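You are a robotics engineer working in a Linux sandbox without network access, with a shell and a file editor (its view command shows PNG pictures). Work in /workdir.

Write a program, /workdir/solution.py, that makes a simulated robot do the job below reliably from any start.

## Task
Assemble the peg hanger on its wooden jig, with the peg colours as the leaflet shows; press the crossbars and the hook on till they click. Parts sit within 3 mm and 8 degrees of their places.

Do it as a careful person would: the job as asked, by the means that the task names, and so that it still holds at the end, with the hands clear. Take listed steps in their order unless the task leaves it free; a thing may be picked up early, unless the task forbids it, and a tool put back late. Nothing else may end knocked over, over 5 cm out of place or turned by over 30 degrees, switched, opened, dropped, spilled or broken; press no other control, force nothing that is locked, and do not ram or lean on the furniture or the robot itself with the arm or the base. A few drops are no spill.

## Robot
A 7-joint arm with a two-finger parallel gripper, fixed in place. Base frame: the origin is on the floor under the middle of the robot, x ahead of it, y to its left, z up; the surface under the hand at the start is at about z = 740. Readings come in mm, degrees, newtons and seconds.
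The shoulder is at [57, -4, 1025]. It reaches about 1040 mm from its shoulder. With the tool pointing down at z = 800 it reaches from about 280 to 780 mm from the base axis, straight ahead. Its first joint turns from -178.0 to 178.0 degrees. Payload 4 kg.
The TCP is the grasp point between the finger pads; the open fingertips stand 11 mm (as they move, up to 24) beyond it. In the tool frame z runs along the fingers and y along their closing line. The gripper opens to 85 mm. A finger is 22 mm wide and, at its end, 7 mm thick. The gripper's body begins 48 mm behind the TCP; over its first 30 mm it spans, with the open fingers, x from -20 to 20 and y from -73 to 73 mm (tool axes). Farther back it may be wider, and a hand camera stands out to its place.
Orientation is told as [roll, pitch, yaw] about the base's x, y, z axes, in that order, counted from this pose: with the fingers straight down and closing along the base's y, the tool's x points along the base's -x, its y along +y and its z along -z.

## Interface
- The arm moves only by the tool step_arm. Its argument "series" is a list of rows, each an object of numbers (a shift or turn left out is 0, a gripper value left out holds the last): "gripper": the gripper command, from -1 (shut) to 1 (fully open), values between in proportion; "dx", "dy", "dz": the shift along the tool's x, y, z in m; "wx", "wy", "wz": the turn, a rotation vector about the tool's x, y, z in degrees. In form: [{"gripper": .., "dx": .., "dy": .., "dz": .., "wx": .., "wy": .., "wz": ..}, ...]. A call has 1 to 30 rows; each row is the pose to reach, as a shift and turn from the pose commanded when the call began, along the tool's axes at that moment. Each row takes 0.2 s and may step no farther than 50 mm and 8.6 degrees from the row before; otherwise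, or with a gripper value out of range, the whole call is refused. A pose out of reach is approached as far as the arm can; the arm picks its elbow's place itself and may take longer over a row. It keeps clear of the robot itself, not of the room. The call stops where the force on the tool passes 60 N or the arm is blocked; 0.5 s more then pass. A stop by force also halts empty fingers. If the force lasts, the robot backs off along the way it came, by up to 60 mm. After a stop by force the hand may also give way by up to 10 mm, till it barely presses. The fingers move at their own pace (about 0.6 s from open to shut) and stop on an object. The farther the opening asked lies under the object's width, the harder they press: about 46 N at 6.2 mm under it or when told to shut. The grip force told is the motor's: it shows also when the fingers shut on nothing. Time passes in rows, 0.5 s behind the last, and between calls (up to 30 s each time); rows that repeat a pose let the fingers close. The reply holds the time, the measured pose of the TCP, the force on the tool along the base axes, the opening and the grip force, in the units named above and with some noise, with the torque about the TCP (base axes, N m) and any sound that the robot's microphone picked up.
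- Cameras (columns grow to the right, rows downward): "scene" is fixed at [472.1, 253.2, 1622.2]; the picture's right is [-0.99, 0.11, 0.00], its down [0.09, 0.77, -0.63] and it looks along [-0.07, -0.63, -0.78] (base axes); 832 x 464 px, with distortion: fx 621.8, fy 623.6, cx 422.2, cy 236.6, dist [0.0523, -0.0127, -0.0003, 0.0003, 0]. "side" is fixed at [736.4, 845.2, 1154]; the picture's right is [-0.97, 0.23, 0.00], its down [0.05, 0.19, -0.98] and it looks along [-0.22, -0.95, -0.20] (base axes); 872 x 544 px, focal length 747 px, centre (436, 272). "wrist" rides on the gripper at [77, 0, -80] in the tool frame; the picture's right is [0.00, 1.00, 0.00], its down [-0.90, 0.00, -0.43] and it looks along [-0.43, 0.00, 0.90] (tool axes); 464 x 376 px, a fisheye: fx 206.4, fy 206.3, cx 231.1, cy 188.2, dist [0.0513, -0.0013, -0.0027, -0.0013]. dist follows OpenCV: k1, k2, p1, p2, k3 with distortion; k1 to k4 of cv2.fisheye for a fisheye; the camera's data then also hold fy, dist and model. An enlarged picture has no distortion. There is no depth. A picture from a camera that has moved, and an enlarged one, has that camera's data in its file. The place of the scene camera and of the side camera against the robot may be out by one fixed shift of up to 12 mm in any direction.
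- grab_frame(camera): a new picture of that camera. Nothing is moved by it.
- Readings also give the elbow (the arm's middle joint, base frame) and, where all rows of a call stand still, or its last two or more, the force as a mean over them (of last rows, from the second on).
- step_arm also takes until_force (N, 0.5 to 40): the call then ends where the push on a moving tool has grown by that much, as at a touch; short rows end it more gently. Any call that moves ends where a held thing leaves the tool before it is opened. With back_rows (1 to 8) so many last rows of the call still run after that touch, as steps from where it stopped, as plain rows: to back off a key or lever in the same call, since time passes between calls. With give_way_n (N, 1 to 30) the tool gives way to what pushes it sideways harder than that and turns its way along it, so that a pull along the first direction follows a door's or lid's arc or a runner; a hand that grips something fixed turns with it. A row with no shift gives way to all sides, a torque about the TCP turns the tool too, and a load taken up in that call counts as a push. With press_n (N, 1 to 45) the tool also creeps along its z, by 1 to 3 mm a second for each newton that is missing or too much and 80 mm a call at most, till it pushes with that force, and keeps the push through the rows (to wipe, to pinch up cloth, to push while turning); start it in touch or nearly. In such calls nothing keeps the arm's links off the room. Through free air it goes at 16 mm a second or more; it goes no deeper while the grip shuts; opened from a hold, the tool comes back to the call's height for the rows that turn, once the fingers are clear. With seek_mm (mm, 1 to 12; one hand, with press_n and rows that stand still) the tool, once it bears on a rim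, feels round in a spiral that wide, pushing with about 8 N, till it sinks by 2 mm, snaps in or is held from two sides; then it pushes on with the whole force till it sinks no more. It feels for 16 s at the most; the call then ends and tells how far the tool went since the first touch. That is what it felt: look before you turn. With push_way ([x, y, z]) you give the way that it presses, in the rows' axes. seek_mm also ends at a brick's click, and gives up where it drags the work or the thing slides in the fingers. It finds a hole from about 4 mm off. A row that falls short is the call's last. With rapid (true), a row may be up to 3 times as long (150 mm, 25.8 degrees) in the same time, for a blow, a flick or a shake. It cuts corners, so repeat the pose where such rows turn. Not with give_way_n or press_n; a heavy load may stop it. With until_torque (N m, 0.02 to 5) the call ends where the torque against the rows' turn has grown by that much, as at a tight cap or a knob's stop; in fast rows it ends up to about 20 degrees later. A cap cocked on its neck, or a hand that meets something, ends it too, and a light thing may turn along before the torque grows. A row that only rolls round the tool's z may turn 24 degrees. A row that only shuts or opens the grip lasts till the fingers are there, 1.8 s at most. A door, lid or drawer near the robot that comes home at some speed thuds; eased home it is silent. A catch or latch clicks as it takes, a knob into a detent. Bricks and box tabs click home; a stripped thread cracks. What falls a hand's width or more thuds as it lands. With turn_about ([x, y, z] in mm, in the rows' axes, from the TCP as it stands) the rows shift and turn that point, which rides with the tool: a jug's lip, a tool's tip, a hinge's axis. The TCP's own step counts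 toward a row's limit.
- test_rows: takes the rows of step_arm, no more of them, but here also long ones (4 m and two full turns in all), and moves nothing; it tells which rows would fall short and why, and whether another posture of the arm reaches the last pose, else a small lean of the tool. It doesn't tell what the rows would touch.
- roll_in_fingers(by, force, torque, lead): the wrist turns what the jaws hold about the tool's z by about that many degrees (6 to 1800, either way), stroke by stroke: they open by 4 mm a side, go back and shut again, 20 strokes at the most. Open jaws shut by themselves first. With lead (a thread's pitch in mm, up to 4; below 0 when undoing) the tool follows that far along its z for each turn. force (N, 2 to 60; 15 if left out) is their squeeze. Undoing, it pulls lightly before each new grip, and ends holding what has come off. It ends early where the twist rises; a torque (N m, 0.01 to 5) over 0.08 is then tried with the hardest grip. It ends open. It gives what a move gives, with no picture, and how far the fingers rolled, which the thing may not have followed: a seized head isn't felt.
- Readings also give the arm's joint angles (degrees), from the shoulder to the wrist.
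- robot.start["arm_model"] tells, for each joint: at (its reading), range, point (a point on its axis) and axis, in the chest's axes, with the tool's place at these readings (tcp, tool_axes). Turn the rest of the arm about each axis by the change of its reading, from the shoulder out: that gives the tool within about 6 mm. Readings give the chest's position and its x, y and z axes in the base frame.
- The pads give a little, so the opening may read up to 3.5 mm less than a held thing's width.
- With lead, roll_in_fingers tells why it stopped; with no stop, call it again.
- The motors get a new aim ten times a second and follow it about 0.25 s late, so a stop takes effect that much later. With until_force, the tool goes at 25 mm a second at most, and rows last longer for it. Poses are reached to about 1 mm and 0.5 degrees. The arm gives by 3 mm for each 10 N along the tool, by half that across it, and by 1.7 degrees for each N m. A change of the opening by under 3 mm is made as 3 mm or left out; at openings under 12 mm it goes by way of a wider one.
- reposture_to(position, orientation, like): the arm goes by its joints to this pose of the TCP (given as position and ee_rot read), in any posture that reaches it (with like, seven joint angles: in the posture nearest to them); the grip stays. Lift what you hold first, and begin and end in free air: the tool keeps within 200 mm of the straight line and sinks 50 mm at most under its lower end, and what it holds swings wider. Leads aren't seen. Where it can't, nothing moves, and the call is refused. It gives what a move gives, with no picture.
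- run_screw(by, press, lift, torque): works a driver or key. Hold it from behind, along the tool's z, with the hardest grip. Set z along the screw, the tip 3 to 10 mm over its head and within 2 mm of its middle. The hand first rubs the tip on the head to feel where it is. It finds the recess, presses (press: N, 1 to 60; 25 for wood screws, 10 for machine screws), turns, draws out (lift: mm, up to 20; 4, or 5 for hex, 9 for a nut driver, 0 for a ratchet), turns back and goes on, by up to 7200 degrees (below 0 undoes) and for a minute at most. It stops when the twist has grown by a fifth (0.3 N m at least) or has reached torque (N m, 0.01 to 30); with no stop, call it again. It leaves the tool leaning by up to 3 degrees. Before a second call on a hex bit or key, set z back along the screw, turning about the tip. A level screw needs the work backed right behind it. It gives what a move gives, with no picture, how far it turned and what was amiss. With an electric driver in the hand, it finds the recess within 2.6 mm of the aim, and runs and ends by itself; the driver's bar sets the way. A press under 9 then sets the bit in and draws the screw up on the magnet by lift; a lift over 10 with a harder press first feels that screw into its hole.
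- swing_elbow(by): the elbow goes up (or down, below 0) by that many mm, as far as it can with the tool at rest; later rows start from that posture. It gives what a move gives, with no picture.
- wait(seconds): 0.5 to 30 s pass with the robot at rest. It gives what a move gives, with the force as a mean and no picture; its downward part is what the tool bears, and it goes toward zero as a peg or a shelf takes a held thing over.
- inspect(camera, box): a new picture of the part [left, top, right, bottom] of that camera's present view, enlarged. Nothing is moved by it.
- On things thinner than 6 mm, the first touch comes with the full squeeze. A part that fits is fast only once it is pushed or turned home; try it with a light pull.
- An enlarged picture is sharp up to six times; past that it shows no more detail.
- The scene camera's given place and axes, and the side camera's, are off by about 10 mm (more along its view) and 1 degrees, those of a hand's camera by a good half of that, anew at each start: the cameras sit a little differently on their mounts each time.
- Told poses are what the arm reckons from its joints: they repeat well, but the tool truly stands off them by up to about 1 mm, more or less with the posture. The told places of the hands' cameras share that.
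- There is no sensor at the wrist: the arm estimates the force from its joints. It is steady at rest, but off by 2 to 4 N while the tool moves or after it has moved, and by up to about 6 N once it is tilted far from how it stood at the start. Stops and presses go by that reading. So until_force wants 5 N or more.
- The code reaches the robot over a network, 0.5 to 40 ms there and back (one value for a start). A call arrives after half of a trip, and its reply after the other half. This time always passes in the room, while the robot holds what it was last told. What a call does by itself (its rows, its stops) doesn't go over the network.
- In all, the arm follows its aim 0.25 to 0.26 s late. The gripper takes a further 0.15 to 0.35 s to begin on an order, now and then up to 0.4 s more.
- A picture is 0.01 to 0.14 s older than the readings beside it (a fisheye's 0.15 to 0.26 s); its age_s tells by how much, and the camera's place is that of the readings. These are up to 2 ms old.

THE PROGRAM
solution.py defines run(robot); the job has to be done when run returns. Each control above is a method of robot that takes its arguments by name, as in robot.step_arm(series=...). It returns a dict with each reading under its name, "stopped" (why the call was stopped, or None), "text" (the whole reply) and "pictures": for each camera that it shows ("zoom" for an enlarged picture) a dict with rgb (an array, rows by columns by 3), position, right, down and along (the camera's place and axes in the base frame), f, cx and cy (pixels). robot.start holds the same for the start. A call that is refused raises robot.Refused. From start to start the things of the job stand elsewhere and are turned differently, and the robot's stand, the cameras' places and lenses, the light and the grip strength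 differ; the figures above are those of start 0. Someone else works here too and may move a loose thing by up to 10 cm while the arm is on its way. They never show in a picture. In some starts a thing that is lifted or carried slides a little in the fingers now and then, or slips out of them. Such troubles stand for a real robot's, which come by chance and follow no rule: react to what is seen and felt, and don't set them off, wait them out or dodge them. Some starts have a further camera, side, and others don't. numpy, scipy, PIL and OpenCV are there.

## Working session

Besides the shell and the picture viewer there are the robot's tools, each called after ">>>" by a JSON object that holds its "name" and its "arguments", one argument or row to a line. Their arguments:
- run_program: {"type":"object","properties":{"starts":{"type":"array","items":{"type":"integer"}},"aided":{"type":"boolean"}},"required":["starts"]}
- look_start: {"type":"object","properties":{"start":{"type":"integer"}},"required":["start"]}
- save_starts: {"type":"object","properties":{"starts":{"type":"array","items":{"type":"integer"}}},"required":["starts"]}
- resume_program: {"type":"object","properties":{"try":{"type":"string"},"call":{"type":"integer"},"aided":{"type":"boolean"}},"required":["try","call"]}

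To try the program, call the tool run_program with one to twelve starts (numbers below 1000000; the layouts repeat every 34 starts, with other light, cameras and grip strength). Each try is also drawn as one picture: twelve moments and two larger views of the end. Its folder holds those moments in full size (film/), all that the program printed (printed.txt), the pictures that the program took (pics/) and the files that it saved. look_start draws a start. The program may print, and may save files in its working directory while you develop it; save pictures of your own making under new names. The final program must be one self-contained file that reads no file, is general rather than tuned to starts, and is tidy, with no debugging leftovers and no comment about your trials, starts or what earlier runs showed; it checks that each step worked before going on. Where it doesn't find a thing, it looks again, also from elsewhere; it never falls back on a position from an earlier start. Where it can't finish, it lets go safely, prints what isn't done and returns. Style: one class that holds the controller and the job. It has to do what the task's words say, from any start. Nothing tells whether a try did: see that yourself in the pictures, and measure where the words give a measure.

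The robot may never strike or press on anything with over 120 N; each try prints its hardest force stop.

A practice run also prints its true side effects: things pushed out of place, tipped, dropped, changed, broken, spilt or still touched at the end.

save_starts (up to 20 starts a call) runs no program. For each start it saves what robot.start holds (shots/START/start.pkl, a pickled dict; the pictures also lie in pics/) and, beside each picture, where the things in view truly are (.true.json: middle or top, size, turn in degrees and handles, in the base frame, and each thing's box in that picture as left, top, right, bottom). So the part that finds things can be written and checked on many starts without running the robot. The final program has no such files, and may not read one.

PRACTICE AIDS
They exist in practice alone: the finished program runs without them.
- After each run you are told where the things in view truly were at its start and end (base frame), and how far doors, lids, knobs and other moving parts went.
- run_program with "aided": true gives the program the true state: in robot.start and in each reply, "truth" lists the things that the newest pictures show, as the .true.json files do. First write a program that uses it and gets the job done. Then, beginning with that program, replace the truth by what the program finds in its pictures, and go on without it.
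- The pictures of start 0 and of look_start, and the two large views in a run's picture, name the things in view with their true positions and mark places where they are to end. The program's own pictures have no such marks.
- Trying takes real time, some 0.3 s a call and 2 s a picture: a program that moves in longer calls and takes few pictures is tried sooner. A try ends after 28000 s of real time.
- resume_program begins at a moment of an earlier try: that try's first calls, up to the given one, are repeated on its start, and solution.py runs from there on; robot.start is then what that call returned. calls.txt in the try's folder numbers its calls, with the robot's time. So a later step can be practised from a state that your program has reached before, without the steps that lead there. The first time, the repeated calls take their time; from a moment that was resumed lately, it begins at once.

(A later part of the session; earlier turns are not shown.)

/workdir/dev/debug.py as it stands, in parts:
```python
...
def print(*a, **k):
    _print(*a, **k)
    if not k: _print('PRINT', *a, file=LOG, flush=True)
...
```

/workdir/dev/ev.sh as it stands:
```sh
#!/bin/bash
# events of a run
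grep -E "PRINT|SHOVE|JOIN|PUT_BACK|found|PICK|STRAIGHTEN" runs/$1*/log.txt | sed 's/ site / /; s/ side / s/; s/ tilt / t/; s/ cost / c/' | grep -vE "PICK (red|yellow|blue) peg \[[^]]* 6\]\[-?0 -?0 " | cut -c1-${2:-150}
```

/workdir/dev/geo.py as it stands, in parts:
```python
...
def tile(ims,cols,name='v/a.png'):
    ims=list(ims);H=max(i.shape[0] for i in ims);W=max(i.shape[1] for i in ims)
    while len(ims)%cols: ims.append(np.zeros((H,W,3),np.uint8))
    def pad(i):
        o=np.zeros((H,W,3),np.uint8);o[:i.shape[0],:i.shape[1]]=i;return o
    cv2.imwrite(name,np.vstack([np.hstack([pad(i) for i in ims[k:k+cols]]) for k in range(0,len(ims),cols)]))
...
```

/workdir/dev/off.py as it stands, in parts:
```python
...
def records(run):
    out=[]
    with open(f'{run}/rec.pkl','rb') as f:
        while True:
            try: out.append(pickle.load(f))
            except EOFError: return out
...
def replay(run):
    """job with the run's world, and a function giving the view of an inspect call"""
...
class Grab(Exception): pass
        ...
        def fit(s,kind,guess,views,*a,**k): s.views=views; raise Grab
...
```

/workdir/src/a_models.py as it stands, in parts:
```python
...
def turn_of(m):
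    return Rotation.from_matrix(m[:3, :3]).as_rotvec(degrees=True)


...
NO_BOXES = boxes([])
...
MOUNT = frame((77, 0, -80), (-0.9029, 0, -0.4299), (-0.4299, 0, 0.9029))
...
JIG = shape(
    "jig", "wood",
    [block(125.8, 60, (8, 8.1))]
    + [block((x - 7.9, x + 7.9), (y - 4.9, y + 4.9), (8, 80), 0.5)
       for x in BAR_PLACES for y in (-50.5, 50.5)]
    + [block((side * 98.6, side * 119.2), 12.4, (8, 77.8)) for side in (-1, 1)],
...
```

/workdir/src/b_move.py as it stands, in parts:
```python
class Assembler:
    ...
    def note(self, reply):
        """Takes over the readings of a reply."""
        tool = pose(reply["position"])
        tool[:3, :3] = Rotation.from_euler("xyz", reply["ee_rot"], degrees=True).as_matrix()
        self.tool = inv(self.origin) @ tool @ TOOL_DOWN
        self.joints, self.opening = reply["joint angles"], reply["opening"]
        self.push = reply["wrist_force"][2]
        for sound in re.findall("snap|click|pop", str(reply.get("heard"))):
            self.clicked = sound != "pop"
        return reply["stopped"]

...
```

>>> {"name": "run_program", "arguments": {
  "starts": [416,417,418,419,420,421,422,423,424,425,426,427]
}}

```text
start 416: the program ran to its end; ended at 855 s after 468 calls; force stops 0; side effects: none; picture: runs/059_start416/film.png
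truly, at the start (base frame, mm): hanger spine middle [699.0, -71.0, 754.0], turned -48.0 degrees; red peg middle [308.0, -449.0, 779.0], turned -135.0 degrees; red peg middle [308.0, -392.0, 779.0], turned -135.0 degrees; red peg middle [279.0, -534.0, 779.0], turned -135.0 degrees; red peg middle [279.0, -477.0, 779.0], turned -135.0 degrees; yellow peg middle [223.0, -477.0, 779.0], turned -135.0 degrees; yellow peg middle [364.0, -449.0, 779.0], turned -135.0 degrees; yellow peg middle [279.0, -421.0, 779.0], turned -135.0 degrees; yellow peg middle [308.0, -506.0, 779.0], turned -135.0 degrees; blue peg middle [336.0, -477.0, 779.0], turned -135.0 degrees; blue peg middle [251.0, -449.0, 779.0], turned -135.0 degrees; blue peg middle [336.0, -421.0, 779.0], turned -135.0 degrees; blue peg middle [251.0, -506.0, 779.0], turned -135.0 degrees; white crossbar middle [586.0, -193.0, 744.0], turned -144.0 degrees; white crossbar middle [613.0, -122.0, 744.0], turned -143.0 degrees; white crossbar middle [684.0, -123.0, 744.0], turned -133.0 degrees
truly, at the end (base frame, mm): hanger spine middle [503.0, -325.0, 824.0], turned -135.0 degrees; red peg middle [579.0, -296.0, 805.0], turned -135.0 degrees; red peg middle [604.0, -320.0, 805.0], turned -135.0 degrees; red peg middle [508.0, -224.0, 805.0], turned -135.0 degrees; red peg middle [532.0, -249.0, 805.0], turned -135.0 degrees; yellow peg middle [454.0, -278.0, 805.0], turned -134.0 degrees; yellow peg middle [551.0, -373.0, 805.0], turned -134.0 degrees; yellow peg middle [526.0, -349.0, 805.0], turned -134.0 degrees; yellow peg middle [480.0, -302.0, 805.0], turned -134.0 degrees; blue peg middle [473.0, -402.0, 805.0], turned -135.0 degrees; blue peg middle [426.0, -355.0, 805.0], turned -132.0 degrees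; blue peg middle [498.0, -426.0, 805.0], turned -135.0 degrees; blue peg middle [401.0, -330.0, 805.0], turned -135.0 degrees; white crossbar middle [556.0, -272.0, 824.0], turned -135.0 degrees; white crossbar middle [503.0, -325.0, 824.0], turned -134.0 degrees; white crossbar middle [450.0, -378.0, 824.0], turned -135.0 degrees
the fingers have missed the crossbar
the arm was stopped on its way (stopped in row 23: the held thing left the tool; the commanded pose is now the measured one)
The hanger is assembled.
calls 468 cpu 115 clock 854.7

start 417: the program ran to its end; ended at 1149 s after 596 calls; force stops 0; side effects: none; picture: runs/059_start417/film.png
truly, at the start (base frame, mm): hanger spine middle [641.0, -248.0, 754.0], turned 117.0 degrees; red peg middle [237.0, -590.0, 779.0], turned -135.0 degrees; red peg middle [237.0, -534.0, 779.0], turned -135.0 degrees; red peg middle [209.0, -675.0, 779.0], turned -135.0 degrees; red peg middle [209.0, -619.0, 779.0], turned -135.0 degrees; yellow peg middle [152.0, -619.0, 779.0], turned -135.0 degrees; yellow peg middle [294.0, -590.0, 779.0], turned -135.0 degrees; yellow peg middle [209.0, -562.0, 779.0], turned -135.0 degrees; yellow peg middle [237.0, -647.0, 779.0], turned -135.0 degrees; blue peg middle [265.0, -619.0, 779.0], turned -135.0 degrees; blue peg middle [181.0, -590.0, 779.0], turned -135.0 degrees; blue peg middle [265.0, -562.0, 779.0], turned -135.0 degrees; blue peg middle [181.0, -647.0, 779.0], turned -135.0 degrees; white crossbar middle [346.0, -388.0, 744.0], turned 153.0 degrees; white crossbar middle [586.0, -315.0, 744.0], turned -127.0 degrees; white crossbar middle [468.0, -305.0, 744.0], turned 63.0 degrees
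truly, at the end (base frame, mm): hanger spine middle [432.0, -467.0, 824.0], turned 45.0 degrees; red peg middle [508.0, -437.0, 805.0], turned -135.0 degrees; red peg middle [533.0, -462.0, 805.0], turned -135.0 degrees; red peg middle [437.0, -366.0, 805.0], turned -136.0 degrees; red peg middle [462.0, -391.0, 805.0], turned -138.0 degrees; yellow peg middle [383.0, -419.0, 805.0], turned -136.0 degrees; yellow peg middle [479.0, -515.0, 805.0], turned -135.0 degrees; yellow peg middle [456.0, -490.0, 805.0], turned -135.0 degrees; yellow peg middle [409.0, -444.0, 805.0], turned -136.0 degrees; blue peg middle [402.0, -543.0, 805.0], turned -136.0 degrees; blue peg middle [356.0, -497.0, 805.0], turned -136.0 degrees; blue peg middle [427.0, -568.0, 805.0], turned -135.0 degrees; blue peg middle [330.0, -472.0, 805.0], turned -136.0 degrees; white crossbar middle [485.0, -414.0, 824.0], turned -135.0 degrees; white crossbar middle [379.0, -520.0, 824.0], turned -135.0 degrees; white crossbar middle [432.0, -467.0, 824.0], turned 45.0 degrees
the fingers have missed the crossbar
the fingers have missed the hook
the fingers have missed the hook
the fingers have missed the hook
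the fingers met something near the hook
The hanger is assembled.
calls 596 cpu 205 clock 1148.8

start 418: the program ran to its end; ended at 874 s after 479 calls; force stops 0; side effects: none; picture: runs/059_start418/film.png
truly, at the start (base frame, mm): hanger spine middle [770.0, -324.0, 754.0], turned 96.0 degrees; red peg middle [237.0, -590.0, 779.0], turned -135.0 degrees; red peg middle [237.0, -534.0, 779.0], turned -135.0 degrees; red peg middle [209.0, -675.0, 779.0], turned -135.0 degrees; red peg middle [209.0, -619.0, 779.0], turned -135.0 degrees; yellow peg middle [152.0, -619.0, 779.0], turned -135.0 degrees; yellow peg middle [294.0, -590.0, 779.0], turned -135.0 degrees; yellow peg middle [209.0, -562.0, 779.0], turned -135.0 degrees; yellow peg middle [237.0, -647.0, 779.0], turned -135.0 degrees; blue peg middle [265.0, -619.0, 779.0], turned -135.0 degrees; blue peg middle [181.0, -590.0, 779.0], turned -135.0 degrees; blue peg middle [265.0, -562.0, 779.0], turned -135.0 degrees; blue peg middle [181.0, -647.0, 779.0], turned -135.0 degrees; white crossbar middle [559.0, -357.0, 744.0], turned -124.0 degrees; white crossbar middle [607.0, -311.0, 744.0], turned -135.0 degrees; white crossbar middle [483.0, -250.0, 744.0], turned 142.0 degrees
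truly, at the end (base frame, mm): hanger spine middle [431.0, -467.0, 824.0], turned 45.0 degrees; red peg middle [508.0, -438.0, 805.0], turned -137.0 degrees; red peg middle [532.0, -463.0, 805.0], turned -135.0 degrees; red peg middle [437.0, -366.0, 805.0], turned -136.0 degrees; red peg middle [462.0, -391.0, 805.0], turned -136.0 degrees; yellow peg middle [383.0, -419.0, 805.0], turned -136.0 degrees; yellow peg middle [480.0, -515.0, 805.0], turned -135.0 degrees; yellow peg middle [455.0, -491.0, 805.0], turned -135.0 degrees; yellow peg middle [408.0, -444.0, 805.0], turned -135.0 degrees; blue peg middle [402.0, -544.0, 805.0], turned -130.0 degrees; blue peg middle [355.0, -498.0, 805.0], turned -135.0 degrees; blue peg middle [426.0, -568.0, 805.0], turned -135.0 degrees; blue peg middle [331.0, -473.0, 805.0], turned -135.0 degrees; white crossbar middle [431.0, -467.0, 824.0], turned -135.0 degrees; white crossbar middle [378.0, -520.0, 824.0], turned -135.0 degrees; white crossbar middle [484.0, -414.0, 824.0], turned 45.0 degrees
the hook is not where it should be
The hanger is assembled.
calls 479 cpu 107 clock 873.6

start 419: the program ran to its end; ended at 781 s after 429 calls; force stops 0; side effects: none; picture: runs/059_start419/film.png
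truly, at the start (base frame, mm): hanger spine middle [731.0, -212.0, 754.0], turned -44.0 degrees; red peg middle [272.0, -555.0, 779.0], turned -135.0 degrees; red peg middle [272.0, -498.0, 779.0], turned -135.0 degrees; red peg middle [244.0, -640.0, 779.0], turned -135.0 degrees; red peg middle [244.0, -583.0, 779.0], turned -135.0 degrees; yellow peg middle [188.0, -583.0, 779.0], turned -135.0 degrees; yellow peg middle [329.0, -555.0, 779.0], turned -135.0 degrees; yellow peg middle [244.0, -527.0, 779.0], turned -135.0 degrees; yellow peg middle [272.0, -612.0, 779.0], turned -135.0 degrees; blue peg middle [301.0, -583.0, 779.0], turned -135.0 degrees; blue peg middle [216.0, -555.0, 779.0], turned -135.0 degrees; blue peg middle [301.0, -527.0, 779.0], turned -135.0 degrees; blue peg middle [216.0, -612.0, 779.0], turned -135.0 degrees; white crossbar middle [425.0, -337.0, 744.0], turned 139.0 degrees; white crossbar middle [536.0, -274.0, 744.0], turned -128.0 degrees; white crossbar middle [617.0, -236.0, 744.0], turned 69.0 degrees
truly, at the end (base frame, mm): hanger spine middle [467.0, -431.0, 824.0], turned -135.0 degrees; red peg middle [543.0, -401.0, 805.0], turned -135.0 degrees; red peg middle [568.0, -426.0, 805.0], turned -135.0 degrees; red peg middle [472.0, -330.0, 805.0], turned -136.0 degrees; red peg middle [497.0, -355.0, 805.0], turned -136.0 degrees; yellow peg middle [419.0, -384.0, 805.0], turned -135.0 degrees; yellow peg middle [515.0, -479.0, 805.0], turned -135.0 degrees; yellow peg middle [490.0, -454.0, 805.0], turned -135.0 degrees; yellow peg middle [443.0, -408.0, 805.0], turned -136.0 degrees; blue peg middle [437.0, -507.0, 805.0], turned -135.0 degrees; blue peg middle [390.0, -460.0, 805.0], turned -135.0 degrees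; blue peg middle [462.0, -532.0, 805.0], turned -135.0 degrees; blue peg middle [366.0, -436.0, 805.0], turned -135.0 degrees; white crossbar middle [520.0, -378.0, 824.0], turned -135.0 degrees; white crossbar middle [414.0, -484.0, 824.0], turned -135.0 degrees; white crossbar middle [467.0, -431.0, 824.0], turned 45.0 degrees
the fingers met something near the crossbar
The hanger is assembled.
calls 429 cpu 114 clock 781.2

start 420: the program ran to its end; ended at 1310 s after 630 calls; force stops 0; side effects: none; picture: runs/059_start420/film.png
truly, at the start (base frame, mm): hanger spine middle [735.0, -242.0, 754.0], turned -64.0 degrees; red peg middle [272.0, -626.0, 779.0], turned -135.0 degrees; red peg middle [272.0, -569.0, 779.0], turned -135.0 degrees; red peg middle [244.0, -711.0, 779.0], turned -135.0 degrees; red peg middle [244.0, -654.0, 779.0], turned -135.0 degrees; yellow peg middle [188.0, -654.0, 779.0], turned -135.0 degrees; yellow peg middle [329.0, -626.0, 779.0], turned -135.0 degrees; yellow peg middle [244.0, -597.0, 779.0], turned -135.0 degrees; yellow peg middle [273.0, -682.0, 779.0], turned -135.0 degrees; blue peg middle [301.0, -654.0, 779.0], turned -135.0 degrees; blue peg middle [216.0, -626.0, 779.0], turned -135.0 degrees; blue peg middle [301.0, -597.0, 779.0], turned -135.0 degrees; blue peg middle [216.0, -682.0, 779.0], turned -135.0 degrees; white crossbar middle [591.0, -378.0, 744.0], turned -135.0 degrees; white crossbar middle [626.0, -343.0, 744.0], turned -135.0 degrees; white crossbar middle [661.0, -307.0, 744.0], turned -135.0 degrees
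truly, at the end (base frame, mm): hanger spine middle [467.0, -502.0, 824.0], turned -135.0 degrees; red peg middle [544.0, -473.0, 805.0], turned -135.0 degrees; red peg middle [568.0, -497.0, 805.0], turned -135.0 degrees; red peg middle [472.0, -401.0, 805.0], turned -135.0 degrees; red peg middle [497.0, -426.0, 805.0], turned -134.0 degrees; yellow peg middle [444.0, -479.0, 805.0], turned -135.0 degrees; yellow peg middle [516.0, -550.0, 805.0], turned -135.0 degrees; yellow peg middle [490.0, -526.0, 805.0], turned -135.0 degrees; yellow peg middle [419.0, -454.0, 805.0], turned -137.0 degrees; blue peg middle [391.0, -532.0, 805.0], turned -138.0 degrees; blue peg middle [438.0, -578.0, 805.0], turned 45.0 degrees; blue peg middle [463.0, -603.0, 805.0], turned -135.0 degrees; blue peg middle [366.0, -507.0, 805.0], turned -135.0 degrees; white crossbar middle [414.0, -555.0, 824.0], turned -135.0 degrees; white crossbar middle [467.0, -502.0, 824.0], turned -135.0 degrees; white crossbar middle [520.0, -449.0, 824.0], turned -135.0 degrees
the arm was stopped on its way (stopped in row 1: the held thing left the tool; the commanded pose is now the measured one)
the fingers met something near the hook
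the fingers met something near the hook
there is no way to take the hook
there is no way to take the hook
there is no way to take the hook
there is no way to take the hook
there is no way to take the hook
there is no way to take the hook
there is no way to take the hook
Not done: hook
calls 630 cpu 650 clock 1310.1

start 421: the program ran to its end; ended at 958 s after 493 calls; force stops 0; side effects: none; picture: runs/059_start421/film.png
truly, at the start (base frame, mm): hanger spine middle [672.0, -111.0, 754.0], turned 152.0 degrees; red peg middle [237.0, -520.0, 779.0], turned -135.0 degrees; red peg middle [237.0, -463.0, 779.0], turned -135.0 degrees; red peg middle [209.0, -604.0, 779.0], turned -135.0 degrees; red peg middle [209.0, -548.0, 779.0], turned -135.0 degrees; yellow peg middle [152.0, -548.0, 779.0], turned -135.0 degrees; yellow peg middle [294.0, -520.0, 779.0], turned -135.0 degrees; yellow peg middle [209.0, -491.0, 779.0], turned -135.0 degrees; yellow peg middle [237.0, -576.0, 779.0], turned -135.0 degrees; blue peg middle [265.0, -548.0, 779.0], turned -135.0 degrees; blue peg middle [181.0, -520.0, 779.0], turned -135.0 degrees; blue peg middle [265.0, -491.0, 779.0], turned -135.0 degrees; blue peg middle [181.0, -576.0, 779.0], turned -135.0 degrees; white crossbar middle [506.0, -267.0, 744.0], turned -129.0 degrees; white crossbar middle [565.0, -234.0, 744.0], turned -130.0 degrees; white crossbar middle [588.0, -183.0, 744.0], turned -134.0 degrees
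truly, at the end (base frame, mm): hanger spine middle [432.0, -396.0, 824.0], turned 45.0 degrees; red peg middle [508.0, -366.0, 805.0], turned -135.0 degrees; red peg middle [533.0, -391.0, 805.0], turned -135.0 degrees; red peg middle [437.0, -295.0, 805.0], turned -134.0 degrees; red peg middle [461.0, -320.0, 805.0], turned -135.0 degrees; yellow peg middle [384.0, -347.0, 805.0], turned -135.0 degrees; yellow peg middle [480.0, -444.0, 805.0], turned -135.0 degrees; yellow peg middle [455.0, -419.0, 805.0], turned -135.0 degrees; yellow peg middle [409.0, -372.0, 805.0], turned -134.0 degrees; blue peg middle [403.0, -472.0, 805.0], turned -135.0 degrees; blue peg middle [356.0, -426.0, 805.0], turned -134.0 degrees; blue peg middle [427.0, -497.0, 805.0], turned -135.0 degrees; blue peg middle [331.0, -402.0, 805.0], turned -135.0 degrees; white crossbar middle [485.0, -343.0, 824.0], turned -135.0 degrees; white crossbar middle [432.0, -396.0, 824.0], turned -135.0 degrees; white crossbar middle [379.0, -449.0, 824.0], turned -135.0 degrees
the hook is not where it should be
The hanger is assembled.
calls 493 cpu 180 clock 958.2

start 422: the program ran to its end; ended at 792 s after 415 calls; force stops 0; side effects: none; picture: runs/059_start422/film.png
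truly, at the start (base frame, mm): hanger spine middle [646.0, -101.0, 754.0], turned 137.0 degrees; red peg middle [237.0, -449.0, 779.0], turned -135.0 degrees; red peg middle [237.0, -392.0, 779.0], turned -135.0 degrees; red peg middle [209.0, -534.0, 779.0], turned -135.0 degrees; red peg middle [209.0, -477.0, 779.0], turned -135.0 degrees; yellow peg middle [152.0, -477.0, 779.0], turned -135.0 degrees; yellow peg middle [293.0, -449.0, 779.0], turned -135.0 degrees; yellow peg middle [209.0, -421.0, 779.0], turned -135.0 degrees; yellow peg middle [237.0, -506.0, 779.0], turned -135.0 degrees; blue peg middle [265.0, -477.0, 779.0], turned -135.0 degrees; blue peg middle [180.0, -449.0, 779.0], turned -135.0 degrees; blue peg middle [265.0, -421.0, 779.0], turned -135.0 degrees; blue peg middle [180.0, -506.0, 779.0], turned -135.0 degrees; white crossbar middle [318.0, -291.0, 744.0], turned -22.0 degrees; white crossbar middle [549.0, -140.0, 744.0], turned -128.0 degrees; white crossbar middle [626.0, -131.0, 744.0], turned -135.0 degrees
truly, at the end (base frame, mm): hanger spine middle [431.0, -326.0, 824.0], turned 45.0 degrees; red peg middle [533.0, -321.0, 805.0], turned -135.0 degrees; red peg middle [437.0, -225.0, 805.0], turned -135.0 degrees; red peg middle [461.0, -249.0, 805.0], turned -136.0 degrees; red peg middle [508.0, -297.0, 805.0], turned -135.0 degrees; yellow peg middle [408.0, -303.0, 805.0], turned -135.0 degrees; yellow peg middle [479.0, -374.0, 805.0], turned -134.0 degrees; yellow peg middle [383.0, -277.0, 805.0], turned -135.0 degrees; yellow peg middle [455.0, -349.0, 805.0], turned -135.0 degrees; blue peg middle [402.0, -402.0, 805.0], turned -135.0 degrees; blue peg middle [355.0, -356.0, 805.0], turned -135.0 degrees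; blue peg middle [426.0, -427.0, 805.0], turned -135.0 degrees; blue peg middle [331.0, -331.0, 805.0], turned -135.0 degrees; white crossbar middle [484.0, -273.0, 824.0], turned 45.0 degrees; white crossbar middle [378.0, -379.0, 824.0], turned -135.0 degrees; white crossbar middle [431.0, -326.0, 824.0], turned -135.0 degrees
The hanger is assembled.
calls 415 cpu 150 clock 791.6

start 423: the program ran to its end; ended at 3103 s after 1464 calls; force stops 0; side effects: none; picture: runs/059_start423/film.png
truly, at the start (base frame, mm): hanger spine middle [789.0, -200.0, 754.0], turned 132.0 degrees; red peg middle [308.0, -520.0, 779.0], turned -135.0 degrees; red peg middle [308.0, -463.0, 779.0], turned -135.0 degrees; red peg middle [280.0, -604.0, 779.0], turned -135.0 degrees; red peg middle [280.0, -548.0, 779.0], turned -135.0 degrees; yellow peg middle [223.0, -548.0, 779.0], turned -135.0 degrees; yellow peg middle [364.0, -520.0, 779.0], turned -135.0 degrees; yellow peg middle [280.0, -491.0, 779.0], turned -135.0 degrees; yellow peg middle [308.0, -576.0, 779.0], turned -135.0 degrees; blue peg middle [336.0, -548.0, 779.0], turned -135.0 degrees; blue peg middle [251.0, -520.0, 779.0], turned -135.0 degrees; blue peg middle [336.0, -491.0, 779.0], turned -135.0 degrees; blue peg middle [251.0, -576.0, 779.0], turned -135.0 degrees; white crossbar middle [440.0, -287.0, 744.0], turned 160.0 degrees; white crossbar middle [582.0, -230.0, 744.0], turned -138.0 degrees; white crossbar middle [659.0, -215.0, 744.0], turned -124.0 degrees
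truly, at the end (base frame, mm): hanger spine middle [502.0, -396.0, 824.0], turned -135.0 degrees; red peg middle [308.0, -520.0, 779.0], turned -135.0 degrees; red peg middle [308.0, -463.0, 779.0], turned -135.0 degrees; red peg middle [280.0, -604.0, 779.0], turned -135.0 degrees; red peg middle [280.0, -548.0, 779.0], turned -135.0 degrees; yellow peg middle [223.0, -548.0, 779.0], turned -135.0 degrees; yellow peg middle [364.0, -520.0, 779.0], turned -135.0 degrees; yellow peg middle [280.0, -491.0, 779.0], turned -135.0 degrees; yellow peg middle [308.0, -576.0, 779.0], turned -135.0 degrees; blue peg middle [336.0, -548.0, 779.0], turned -135.0 degrees; blue peg middle [251.0, -520.0, 779.0], turned -135.0 degrees; blue peg middle [336.0, -491.0, 779.0], turned -135.0 degrees; blue peg middle [251.0, -576.0, 779.0], turned -135.0 degrees; white crossbar middle [555.0, -343.0, 824.0], turned -135.0 degrees; white crossbar middle [581.0, -231.0, 744.0], turned -138.0 degrees; white crossbar middle [502.0, -396.0, 824.0], turned -135.0 degrees
the fingers have missed the spine
no spine is to be found
no spine is to be found
the fingers have missed the crossbar
the hanger is not to be seen
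the hanger is not to be seen
the hanger is not to be seen
the hanger is not to be seen
the hanger is not to be seen
the hanger is not to be seen
the hanger is not to be seen
no crossbar is to be found
Not done: crossbar, red peg, red peg, red peg, red peg, yellow peg, yellow peg, yellow peg, yellow peg, blue peg, blue peg, blue peg, blue peg, hook
calls 1464 cpu 1641 clock 3103.4

start 424: the program ran to its end; ended at 847 s after 466 calls; force stops 0; side effects: none; picture: runs/059_start424/film.png
truly, at the start (base frame, mm): hanger spine middle [736.0, -247.0, 754.0], turned -41.0 degrees; red peg middle [308.0, -590.0, 779.0], turned -135.0 degrees; red peg middle [308.0, -534.0, 779.0], turned -135.0 degrees; red peg middle [279.0, -675.0, 779.0], turned -135.0 degrees; red peg middle [279.0, -619.0, 779.0], turned -135.0 degrees; yellow peg middle [223.0, -619.0, 779.0], turned -135.0 degrees; yellow peg middle [364.0, -590.0, 779.0], turned -135.0 degrees; yellow peg middle [279.0, -562.0, 779.0], turned -135.0 degrees; yellow peg middle [308.0, -647.0, 779.0], turned -135.0 degrees; blue peg middle [336.0, -619.0, 779.0], turned -135.0 degrees; blue peg middle [251.0, -590.0, 779.0], turned -135.0 degrees; blue peg middle [336.0, -562.0, 779.0], turned -135.0 degrees; blue peg middle [251.0, -647.0, 779.0], turned -135.0 degrees; white crossbar middle [598.0, -347.0, 744.0], turned -117.0 degrees; white crossbar middle [646.0, -297.0, 744.0], turned -138.0 degrees; white crossbar middle [682.0, -268.0, 744.0], turned -136.0 degrees
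truly, at the end (base frame, mm): hanger spine middle [502.0, -467.0, 824.0], turned -135.0 degrees; red peg middle [578.0, -438.0, 805.0], turned -136.0 degrees; red peg middle [603.0, -462.0, 805.0], turned -135.0 degrees; red peg middle [507.0, -366.0, 805.0], turned -132.0 degrees; red peg middle [532.0, -391.0, 805.0], turned -135.0 degrees; yellow peg middle [479.0, -444.0, 805.0], turned -135.0 degrees; yellow peg middle [550.0, -515.0, 805.0], turned -135.0 degrees; yellow peg middle [525.0, -491.0, 805.0], turned -135.0 degrees; yellow peg middle [454.0, -419.0, 805.0], turned -136.0 degrees; blue peg middle [473.0, -544.0, 805.0], turned 45.0 degrees; blue peg middle [426.0, -497.0, 805.0], turned -137.0 degrees; blue peg middle [497.0, -568.0, 805.0], turned -135.0 degrees; blue peg middle [401.0, -473.0, 805.0], turned -134.0 degrees; white crossbar middle [555.0, -414.0, 824.0], turned -135.0 degrees; white crossbar middle [502.0, -467.0, 824.0], turned -135.0 degrees; white crossbar middle [449.0, -520.0, 824.0], turned -135.0 degrees
the crossbar is not where it should be
The hanger is assembled.
calls 466 cpu 78 clock 846.7

start 425: the program ran to its end; ended at 774 s after 428 calls; force stops 0; side effects: none; picture: runs/059_start425/film.png
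truly, at the start (base frame, mm): hanger spine middle [613.0, -253.0, 754.0], turned -44.0 degrees; red peg middle [202.0, -555.0, 779.0], turned -135.0 degrees; red peg middle [202.0, -499.0, 779.0], turned -135.0 degrees; red peg middle [173.0, -640.0, 779.0], turned -135.0 degrees; red peg middle [173.0, -583.0, 779.0], turned -135.0 degrees; yellow peg middle [117.0, -583.0, 779.0], turned -135.0 degrees; yellow peg middle [258.0, -555.0, 779.0], turned -135.0 degrees; yellow peg middle [173.0, -527.0, 779.0], turned -135.0 degrees; yellow peg middle [202.0, -612.0, 779.0], turned -135.0 degrees; blue peg middle [230.0, -583.0, 779.0], turned -135.0 degrees; blue peg middle [145.0, -555.0, 779.0], turned -135.0 degrees; blue peg middle [230.0, -527.0, 779.0], turned -135.0 degrees; blue peg middle [145.0, -612.0, 779.0], turned -135.0 degrees; white crossbar middle [509.0, -318.0, 744.0], turned -139.0 degrees; white crossbar middle [558.0, -271.0, 744.0], turned -131.0 degrees; white crossbar middle [358.0, -275.0, 744.0], turned -40.0 degrees
truly, at the end (base frame, mm): hanger spine middle [396.0, -432.0, 824.0], turned -135.0 degrees; red peg middle [472.0, -403.0, 805.0], turned -136.0 degrees; red peg middle [497.0, -428.0, 805.0], turned -136.0 degrees; red peg middle [401.0, -331.0, 805.0], turned -136.0 degrees; red peg middle [426.0, -356.0, 805.0], turned -138.0 degrees; yellow peg middle [347.0, -385.0, 805.0], turned -134.0 degrees; yellow peg middle [445.0, -479.0, 805.0], turned -134.0 degrees; yellow peg middle [420.0, -455.0, 805.0], turned -134.0 degrees; yellow peg middle [372.0, -409.0, 805.0], turned -134.0 degrees; blue peg middle [366.0, -508.0, 805.0], turned -135.0 degrees; blue peg middle [319.0, -462.0, 805.0], turned -135.0 degrees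; blue peg middle [391.0, -533.0, 805.0], turned -134.0 degrees; blue peg middle [295.0, -437.0, 805.0], turned -135.0 degrees; white crossbar middle [396.0, -432.0, 824.0], turned -134.0 degrees; white crossbar middle [449.0, -379.0, 824.0], turned -135.0 degrees; white crossbar middle [343.0, -485.0, 824.0], turned -135.0 degrees
The hanger is assembled.
calls 428 cpu 76 clock 773.7

start 426: the program ran to its end; ended at 744 s after 421 calls; force stops 0; side effects: none; picture: runs/059_start426/film.png
truly, at the start (base frame, mm): hanger spine middle [537.0, -169.0, 754.0], turned -47.0 degrees; red peg middle [131.0, -555.0, 779.0], turned -135.0 degrees; red peg middle [131.0, -498.0, 779.0], turned -135.0 degrees; red peg middle [103.0, -640.0, 779.0], turned -135.0 degrees; red peg middle [103.0, -583.0, 779.0], turned -135.0 degrees; yellow peg middle [46.0, -583.0, 779.0], turned -135.0 degrees; yellow peg middle [188.0, -555.0, 779.0], turned -135.0 degrees; yellow peg middle [103.0, -527.0, 779.0], turned -135.0 degrees; yellow peg middle [131.0, -612.0, 779.0], turned -135.0 degrees; blue peg middle [159.0, -583.0, 779.0], turned -135.0 degrees; blue peg middle [74.0, -555.0, 779.0], turned -135.0 degrees; blue peg middle [159.0, -527.0, 779.0], turned -135.0 degrees; blue peg middle [74.0, -612.0, 779.0], turned -135.0 degrees; white crossbar middle [249.0, -342.0, 744.0], turned -42.0 degrees; white crossbar middle [439.0, -276.0, 744.0], turned -142.0 degrees; white crossbar middle [565.0, -277.0, 744.0], turned 53.0 degrees
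truly, at the end (base frame, mm): hanger spine middle [325.0, -432.0, 824.0], turned -135.0 degrees; red peg middle [401.0, -402.0, 805.0], turned -135.0 degrees; red peg middle [426.0, -427.0, 805.0], turned -135.0 degrees; red peg middle [331.0, -330.0, 805.0], turned -135.0 degrees; red peg middle [355.0, -356.0, 805.0], turned -135.0 degrees; yellow peg middle [277.0, -384.0, 805.0], turned -135.0 degrees; yellow peg middle [373.0, -480.0, 805.0], turned -135.0 degrees; yellow peg middle [349.0, -456.0, 805.0], turned -136.0 degrees; yellow peg middle [302.0, -409.0, 805.0], turned -135.0 degrees; blue peg middle [296.0, -508.0, 805.0], turned -135.0 degrees; blue peg middle [249.0, -462.0, 805.0], turned -135.0 degrees; blue peg middle [320.0, -533.0, 805.0], turned -135.0 degrees; blue peg middle [224.0, -437.0, 805.0], turned -134.0 degrees; white crossbar middle [272.0, -485.0, 824.0], turned 45.0 degrees; white crossbar middle [325.0, -432.0, 824.0], turned -135.0 degrees; white crossbar middle [378.0, -379.0, 824.0], turned 45.0 degrees
The hanger is assembled.
calls 421 cpu 61 clock 744.2

start 427: the program ran to its end; ended at 732 s after 417 calls; force stops 0; side effects: none; picture: runs/059_start427/film.png
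truly, at the start (base frame, mm): hanger spine middle [744.0, -119.0, 754.0], turned 171.0 degrees; red peg middle [308.0, -520.0, 779.0], turned -135.0 degrees; red peg middle [308.0, -463.0, 779.0], turned -135.0 degrees; red peg middle [280.0, -604.0, 779.0], turned -135.0 degrees; red peg middle [280.0, -548.0, 779.0], turned -135.0 degrees; yellow peg middle [223.0, -548.0, 779.0], turned -135.0 degrees; yellow peg middle [364.0, -520.0, 779.0], turned -135.0 degrees; yellow peg middle [280.0, -491.0, 779.0], turned -135.0 degrees; yellow peg middle [308.0, -576.0, 779.0], turned -135.0 degrees; blue peg middle [336.0, -548.0, 779.0], turned -135.0 degrees; blue peg middle [251.0, -520.0, 779.0], turned -135.0 degrees; blue peg middle [336.0, -491.0, 779.0], turned -135.0 degrees; blue peg middle [251.0, -576.0, 779.0], turned -135.0 degrees; white crossbar middle [633.0, -283.0, 744.0], turned -134.0 degrees; white crossbar middle [661.0, -237.0, 744.0], turned -135.0 degrees; white crossbar middle [545.0, -174.0, 744.0], turned -57.0 degrees
truly, at the end (base frame, mm): hanger spine middle [502.0, -396.0, 824.0], turned 45.0 degrees; red peg middle [578.0, -367.0, 805.0], turned -136.0 degrees; red peg middle [603.0, -392.0, 805.0], turned -135.0 degrees; red peg middle [508.0, -295.0, 805.0], turned -136.0 degrees; red peg middle [532.0, -321.0, 805.0], turned -135.0 degrees; yellow peg middle [454.0, -348.0, 805.0], turned -136.0 degrees; yellow peg middle [550.0, -445.0, 805.0], turned -135.0 degrees; yellow peg middle [526.0, -420.0, 805.0], turned -135.0 degrees; yellow peg middle [479.0, -373.0, 805.0], turned -136.0 degrees; blue peg middle [473.0, -473.0, 805.0], turned -135.0 degrees; blue peg middle [426.0, -426.0, 805.0], turned -135.0 degrees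; blue peg middle [497.0, -498.0, 805.0], turned -135.0 degrees; blue peg middle [401.0, -401.0, 805.0], turned -134.0 degrees; white crossbar middle [449.0, -450.0, 824.0], turned -135.0 degrees; white crossbar middle [502.0, -396.0, 824.0], turned -135.0 degrees; white crossbar middle [555.0, -343.0, 824.0], turned -135.0 degrees
The hanger is assembled.
calls 417 cpu 62 clock 731.9
```

```bash
cd /workdir && bash dev/ev.sh 059_start423 140 | head -60; head -60 runs/059_start423/log.txt | grep -v step | cut -c1-150 | head -30
```

```text
#0 STRAIGHTEN [123 -43 79 88 43 99 140]
#251   found crossbar [236 14.3 -0][0 0 -79]
#251   found crossbar [33 120.3 -0][-0 0 25.2]
#251   found spine [337 -67.6 -0][-0 0 86.8]
#253 PICK spine [337 -67.6 -0][-0 0 86.8] [45 0 5] w 16 s1 t4 0 0 c8 -> [0 0 70][0 0 0]
PRINT the fingers have missed the spine
#285 STRAIGHTEN [29 3 73 103 -3 61 2]
#487   found crossbar [235.9 13.8 -0][-0 0 101]
#487   found crossbar [179.7 55.9 6.3][66.1 -72 -70.7]
#487   found crossbar [33.3 119.7 0][-0 0 25.2]
#487   found hook [-86.3 94.5 9.5][-90.9 -32.4 29.7]
#487 PICK hook [-86.3 94.5 9.5][-90.9 -32.4 29.7] [0 0 17] w 16 s1 t-42 0 0 c90 -> [332.1 75.9 -0][0 0 -60]
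PRINT no spine is to be found
#729   found crossbar [238 10.2 0][0 0 -79]
PRINT no spine is to be found
#981   found crossbar [236.2 14.1 -0][0 0 -79]
#981   found crossbar [179.3 57.1 9.5][68 -71.3 -71.3]
#981   found crossbar [33.1 120.1 -0][-0 0 25.2]
#981   found spine [302.5 -15.9 -0][0 0 -94.1]
#981 PICK spine [302.5 -15.9 -0][0 0 -94.1] [0 0 5] w 16 s-1 t0 0 0 c0 -> [0 0 70][0 0 0]
#999 PICK crossbar [33.1 120.1 -0][-0 0 25.2] [0 0 4] w 19 s1 t0 0 0 c2 -> [75 0 80][0 0 90]
#1018 PICK crossbar [236.2 14.1 -0][0 0 -79] [0 0 4] w 19 s-1 t0 0 0 c0 -> [0 0 80][-0 -0 -90]
#1037 PICK crossbar [179.3 57.1 9.5][68 -71.3 -71.3] [0 0 4] w 8.0 s1 t0 0 0 c2 -> [254.1 77.2 13.8][34.4 -19.9 -57.7]
PRINT the fingers have missed the crossbar
#1047 STRAIGHTEN [21 30 83 89 -16 83 -73]
#1052 JOIN
#1052 PUT_BACK
PRINT the hanger is not to be seen
#1077 PUT_BACK
PRINT the hanger is not to be seen
#1102 PUT_BACK
PRINT the hanger is not to be seen
#1127 PUT_BACK
PRINT the hanger is not to be seen
#1152 PUT_BACK
PRINT the hanger is not to be seen
#1177 PUT_BACK
PRINT the hanger is not to be seen
#1202 PUT_BACK
PRINT the hanger is not to be seen
#1227 PUT_BACK
#1246 STRAIGHTEN [-140 9 -107 110 16 49 -17]
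#1253 PICK spine [-2.7 -0.7 71.1][-10.8 -0.2 0.4] [-38 0 5] w 16 s1 t0 0 0 c9 -> [0 0 70][0 0 0]
PRINT no crossbar is to be found
PRINT Not done: crossbar, red peg, red peg, red peg, red peg, yellow peg, yellow peg, yellow peg, yellow peg, blue peg, blue peg, blue peg, 
PRINT calls 1464 cpu 1641 clock 3103.4
#0 STRAIGHTEN [123 -43 79 88 43 99 140]
#15  fit1 jig v6 sup 0.92 [4.7 -3.5 0][0 0 1.3] d [4.7 -3.5 0] [0 0 1.3]
#15  fit2 jig v6 sup 0.92 [4.7 -3.5 -0][0 0 1.3] d [4.7 -3.5 -0] [0 0 1.3]
#15  fit3 jig v6 sup 0.92 [4.7 -3.5 0][0 0 1.3] d [4.7 -3.5 0] [0 0 1.3]
#15 SURVEY
#33  fit4 leaflet v9 sup 0.31 [-52.3 -102.1 0][29 -0.1 -0.4] d [0.6 3.2 0] [-1 -0 0.6]
#33  fit5 rack v9 sup 0.31 [-245.4 54.9 0][-0 0 -2.3] d [3 -0.9 0] [-0 0 1.7]
#33  fit6 red peg v9 sup 0.49 [-308 16.1 6][0 0.7 -1.3] d [-0.6 -1.2 -0] [0.1 0.7 1.1]
#33  fit7 yellow peg v9 sup 0.00 [-307 17.3 6][-0 0 -2.3] d [0 0 0] [-0 0 0]
#33  fit8 blue peg v9 sup 0.00 [-307 17.3 6][-0 0 -2.3] d [0 0 0] [-0 0 0]
#33  fit9 red peg v9 sup 0.00 [-305.3 57.3 6][-0 0 -2.3] d [0 0 0] [-0 0 0]
#33  fit10 yellow peg v9 sup 0.00 [-305.3 57.3 6][-0 0 -2.3] d [0 0 0] [-0 0 0]
#33  fit11 blue peg v9 sup 0.53 [-304.3 57 6][0.2 0.9 -1.7] d [1.6 -0.4 -0] [0.2 0.9 0.7]
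#33  fit12 red peg v9 sup 0.00 [-303.7 97.3 6][-0 0 -2.3] d [0 0 0] [-0 0 0]
#33  fit13 yellow peg v9 sup 0.83 [-303.4 97.1 6][0.2 0.4 -1.8] d [0.6 -0.3 -0] [0.2 0.4 0.6]
#33  fit14 blue peg v9 sup 0.00 [-303.7 97.3 6][-0 0 -2.3] d [0 0 0] [-0 0 0]
#33  fit15 red peg v9 sup 0.00 [-267 15.7 6][-0 0 -2.3] d [0 0 0] [-0 0 0]
#33  fit16 yellow peg v9 sup 0.30 [-268 15.6 6][-0.2 0.7 -1.8] d [-0.6 0 0] [-0.2 0.7 0.5]
#33  fit17 blue peg v9 sup 0.00 [-267 15.7 6][-0 0 -2.3] d [0 0 0] [-0 0 0]
#33  fit18 red peg v9 sup 0.37 [-264.6 56.2 6][-0.5 0.5 -1.8] d [1 0.8 -0] [-0.5 0.5 0.5]
#33  fit19 yellow peg v9 sup 0.00 [-265.4 55.7 6][-0 0 -2.3] d [0 0 0] [-0 0 0]
#33  fit20 blue peg v9 sup 0.00 [-265.4 55.7 6][-0 0 -2.3] d [0 0 0] [-0 0 0]
#33  fit21 red peg v9 sup 0.00 [-263.7 95.6 6][-0 0 -2.3] d [0 0 0] [-0 0 0]
#33  fit22 yellow peg v9 sup 0.00 [-263.7 95.6 6][-0 0 -2.3] d [0 0 0] [-0 0 0]
#33  fit23 blue peg v9 sup 0.30 [-263.7 94.7 6][-0.3 0 -2.3] d [0.1 -0.8 0] [-0.3 0 -0]
#33  fit24 red peg v9 sup 0.00 [-227 14.1 6][-0 0 -2.3] d [0 0 0] [-0 0 0]
#33  fit25 yellow peg v9 sup 0.00 [-227 14.1 6][-0 0 -2.3] d [0 0 0] [-0 0 0]
#33  fit26 blue peg v9 sup 0.30 [-227.7 14.6 6][0.1 0.1 -1.6] d [-0.6 0.5 -0] [0.2 0.1 0.7]
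#33  fit27 red peg v9 sup 0.48 [-224.7 53.2 6][0.5 0.9 -2] d [1.2 -1.1 -0] [0.5 0.8 0.3]
#33  fit28 yellow peg v9 sup 0.00 [-225.4 54 6][-0 0 -2.3] d [0 0 0] [-0 0 0]
```

```bash
cd /workdir && cat > /tmp/a.py <<'E'
exec(open('dev/off.py').read())
R=records('runs/059_start423')
idx=[n for n,r in enumerate(R) if r[0]=='inspect'][:19]; print(idx)
ims=[cv2.resize(cv2.imdecode(R[n][2]['pictures']['zoom']['rgb'],1)[:,:,::-1],(400,400)) for n in [idx[0]]+idx[7:14]]
tile(ims,4,'/tmp/t.png')
E
python /tmp/a.py
```

```text
[3, 5, 7, 9, 11, 13, 15, 17, 19, 21, 23, 25, 27, 29, 31, 33, 35, 37, 39]
```

View /tmp/t.png

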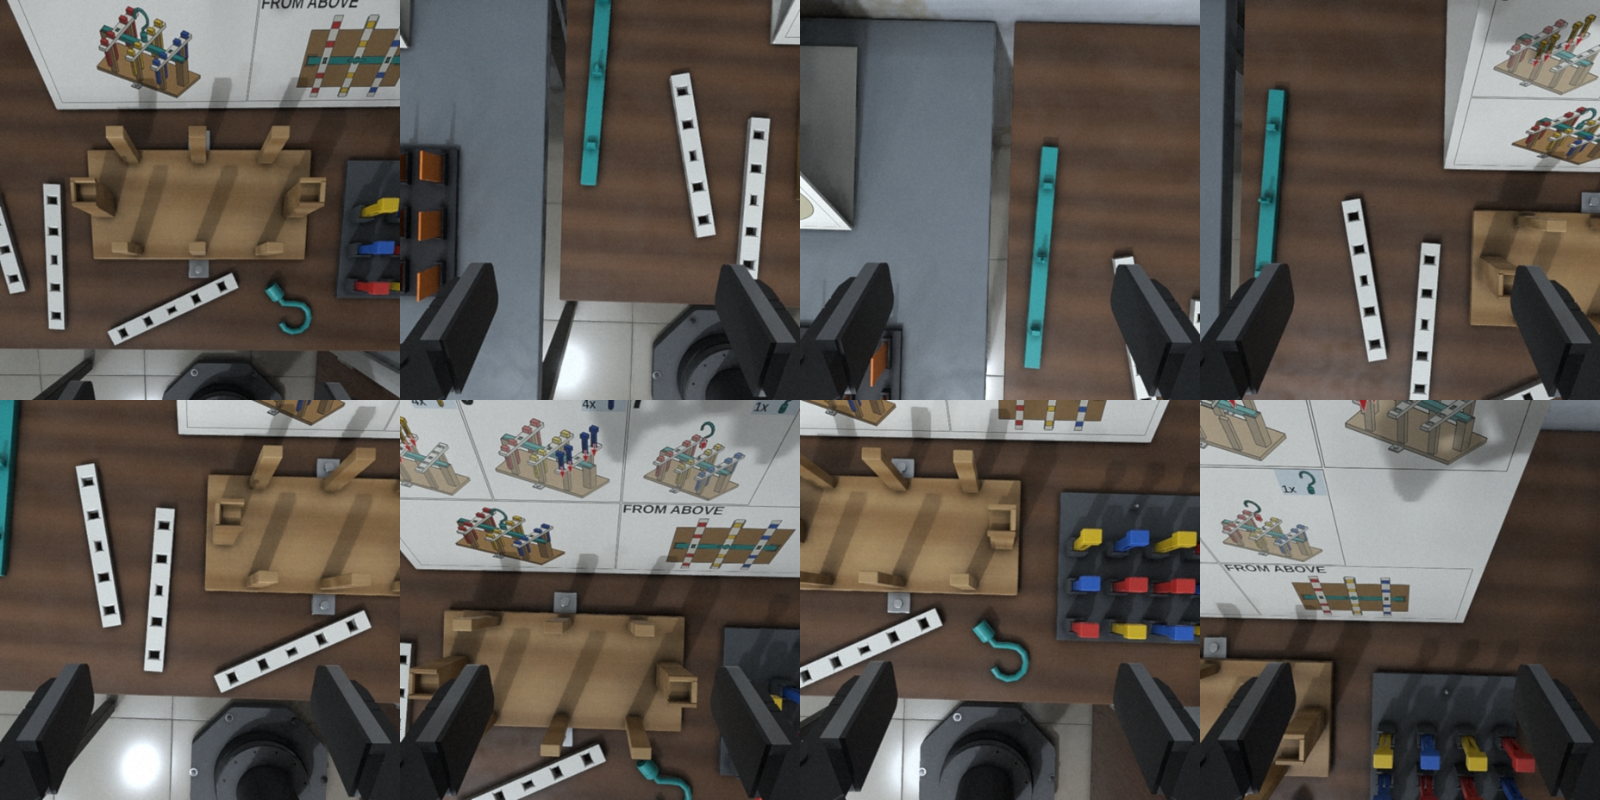

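```bash
cd /workdir && head -24 runs/059_start423/log.txt | cut -c1-150; cat > /tmp/a.py <<'E'
exec(open('dev/off.py').read())
j,view,R=replay('059_start423')
print(inv(MOUNT)@j.mount, turn_of(inv(MOUNT)@j.mount)); print(j.origin, turn_of(j.origin))
for n in range(3,35,2):
    v=view(n); m,s=j.fit(JIG,np.eye(4),[v],(10,10,8,0.01,0.01,3),NO_BOXES,16)
    p=R[n][2]['pictures']['zoom']
    print(n,round(s,2),m[:3,3],turn_of(m),np.round(R[n-1][2]['joint angles']),turn_of(inv(j.tool)@v.tool),p.get('age_s'))
E
python /tmp/a.py
```

```text
#0 STRAIGHTEN [123 -43 79 88 43 99 140]
#2  step6 g85 [-0.4 114.5 283.3] psi 90 lean 15 err [-0.4 0.8 0.5] 0.2 F [0 1 -1] op 85.1  
#4  step6 g85 [0.2 63.4 213.2] psi 90 lean 15 err [0.2 -0.2 0.4] 0.2 F [1 0 0] op 85.1  
#6  step21 g85 [21.4 20 135.5] psi 0 lean 25 err [0.4 0 0.5] 0.1 F [1 1 0] op 85.1  
#8  step9 g85 [-2.9 19.9 163.3] psi 0 lean 12 err [0.1 -0.1 0.5] 0.2 F [1 1 0] op 85.1  
#10  step18 g85 [-0.1 47 155.3] psi 90 lean 0 err [-0.1 0 0.3] 0.2 F [0 1 0] op 85.1  
#12  step18 g85 [3 19.8 162.8] psi -180 lean 12 err [-0.1 -0.2 0] 0.4 F [-1 2 0] op 85.1  
#14  step9 g85 [-20.7 20.2 135] psi -180 lean 25 err [0.3 0.2 0] 0.1 F [0 0 1] op 85.1  
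#15  fit1 jig v6 sup 0.92 [4.7 -3.5 0][0 0 1.3] d [4.7 -3.5 0] [0 0 1.3]
#15  fit2 jig v6 sup 0.92 [4.7 -3.5 -0][0 0 1.3] d [4.7 -3.5 -0] [0 0 1.3]
#15  fit3 jig v6 sup 0.92 [4.7 -3.5 0][0 0 1.3] d [4.7 -3.5 0] [0 0 1.3]
#15 SURVEY
#16  step21 g85 [330 96.3 225.3] psi 90 lean 25 err [0 0.3 0.4] 0.3 F [2 0 -2] op 85.1  
#18  step8 g85 [379.8 -94.2 224.7] psi 90 lean 25 err [-0.2 -0.1 -0.2] 0.2 F [1 -1 0] op 85.1  
#20  step8 g85 [199.8 -34.2 224.8] psi 90 lean 25 err [-0.2 -0.2 -0.2] 0.2 F [2 0 -2] op 85.1  
#22  step7 g85 [129.9 106.2 224.5] psi 90 lean 25 err [-0.1 0.2 -0.5] 0.2 F [1 0 -2] op 85.1  
#24  step9 g85 [-40.2 -34.4 225.2] psi 90 lean 25 err [-0.2 -0.3 0.2] 0.2 F [1 0 0] op 85.1  
#26  step7 g85 [-109.8 106 224.7] psi 90 lean 25 err [0.2 0 -0.3] 0.3 F [1 0 -2] op 85.1  
#28  step9 g85 [-199.9 -83.9 224.8] psi 90 lean 25 err [0.1 0.1 -0.1] 0.2 F [0 0 -2] op 85.1  
#30  step6 g85 [-310.3 -104 225.5] psi 90 lean 25 err [-0.3 0 0.6] 0.1 F [2 -1 -1] op 85.1  
#32  step8 g85 [-299.7 95.7 225.1] psi 90 lean 25 err [0.3 -0.3 0.2] 0.2 F [2 0 -1] op 85.1  
#33  fit4 leaflet v9 sup 0.31 [-52.3 -102.1 0][29 -0.1 -0.4] d [0.6 3.2 0] [-1 -0 0.6]
#33  fit5 rack v9 sup 0.31 [-245.4 54.9 0][-0 0 -2.3] d [3 -0.9 0] [-0 0 1.7]
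#33  fit6 red peg v9 sup 0.49 [-308 16.1 6][0 0.7 -1.3] d [-0.6 -1.2 -0] [0.1 0.7 1.1]
[[ 1.    0.03  0.   -2.27]
 [-0.03  1.   -0.    1.86]
 [-0.    0.    1.   -5.36]
 [ 0.    0.    0.    1.  ]] [ 0.11  0.26 -1.56]
[[   0.69   -0.72    0.    501.91]
 [   0.72    0.69    0.   -394.42]
 [  -0.      0.      1.    740.03]
 [   0.      0.      0.      1.  ]] [-0.    0.01 46.31]
3 0.97 [0.48 0.02 0.08] [-0.    0.    0.07] [-48.  14.  -9.  98.   4.  54.  -7.] [ 0.04  0.03 -0.  ] 0.182
5 0.97 [ 0.03  0.02 -0.33] [-0.    0.    0.06] [-47.  24.  -7.  96.   6.  45.  -8.] [ 0.08 -0.    0.01] 0.189
7 0.92 [-0.11 -0.05  1.17] [ 0.    0.   -0.04] [ -15.   50.   26.   70.    5.   69. -104.] [ 0.02 -0.1  -0.06] 0.203
9 0.87 [-0.12  0.15  0.12] [-0.    0.    0.02] [-45.  42.   7.  72. -18.  68. -77.] [ 0.03 -0.08 -0.02] 0.196
11 0.93 [ 0.51 -0.06  0.46] [-0.    0.   -0.03] [-48.  40. -10.  79.   7.  62.  -8.] [0.03 0.03 0.  ] 0.2
13 0.97 [-0.08 -0.21  0.5 ] [ 0.    0.   -0.09] [-48.  46. -24.  70.  30.  73.  64.] [ 0.01 -0.04 -0.03] 0.201
15 0.97 [ 0.12 -0.   -0.69] [-0.    0.    0.04] [-77.  54. -43.  72.  10.  65.  90.] [ 0.07  0.04 -0.05] 0.205
17 0.0 [0. 0. 0.] [0. 0. 0.] [  4.  32.   6.  84.  19.  47. -53.] [ 0.02 -0.05  0.01] 0.186
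19 0.0 [0. 0. 0.] [0. 0. 0.] [ -7.  62.   4.  24.  11.  74. -37.] [ 0.06 -0.06  0.01] 0.179
21 0.91 [-2.05 -4.68  1.56] [ 0.   0.  -0.1] [-19.  36.   2.  75.  11.  46. -30.] [-0.01 -0.04  0.  ] 0.203
23 0.96 [ 0.6  -2.9   1.46] [-0.    0.    0.09] [-17.  18.   5. 107.  14.  33. -32.] [ 0.   -0.06  0.05] 0.183
25 0.89 [-2.33  0.66 -0.71] [-0.    0.   -0.23] [-49.  31.  -4.  86.   2.  39.   1.] [ 0.01  0.03 -0.  ] 0.197
27 0.92 [ 1.28  2.6  -0.94] [0.   0.   0.05] [-66.  16. -10. 111.  -6.  29.  18.] [ 0.04 -0.06  0.02] 0.177
29 0.84 [-2.15  4.54 -2.21] [ 0.  -0.  -0.2] [-66.  41.  -8.  67.  -2.  48.  18.] [ 0.02  0.02 -0.04] 0.201
31 0.0 [0. 0. 0.] [0. 0. 0.] [-74.  51. -10.  48.  -4.  59.  28.] [ 0.05 -0.06 -0.03] 0.181
33 0.97 [ 1.59  6.69 -1.62] [ 0.   -0.   -0.17] [-92.  28. -16.  93. -11.  40.  42.] [ 0.04 -0.07  0.  ] 0.205
```

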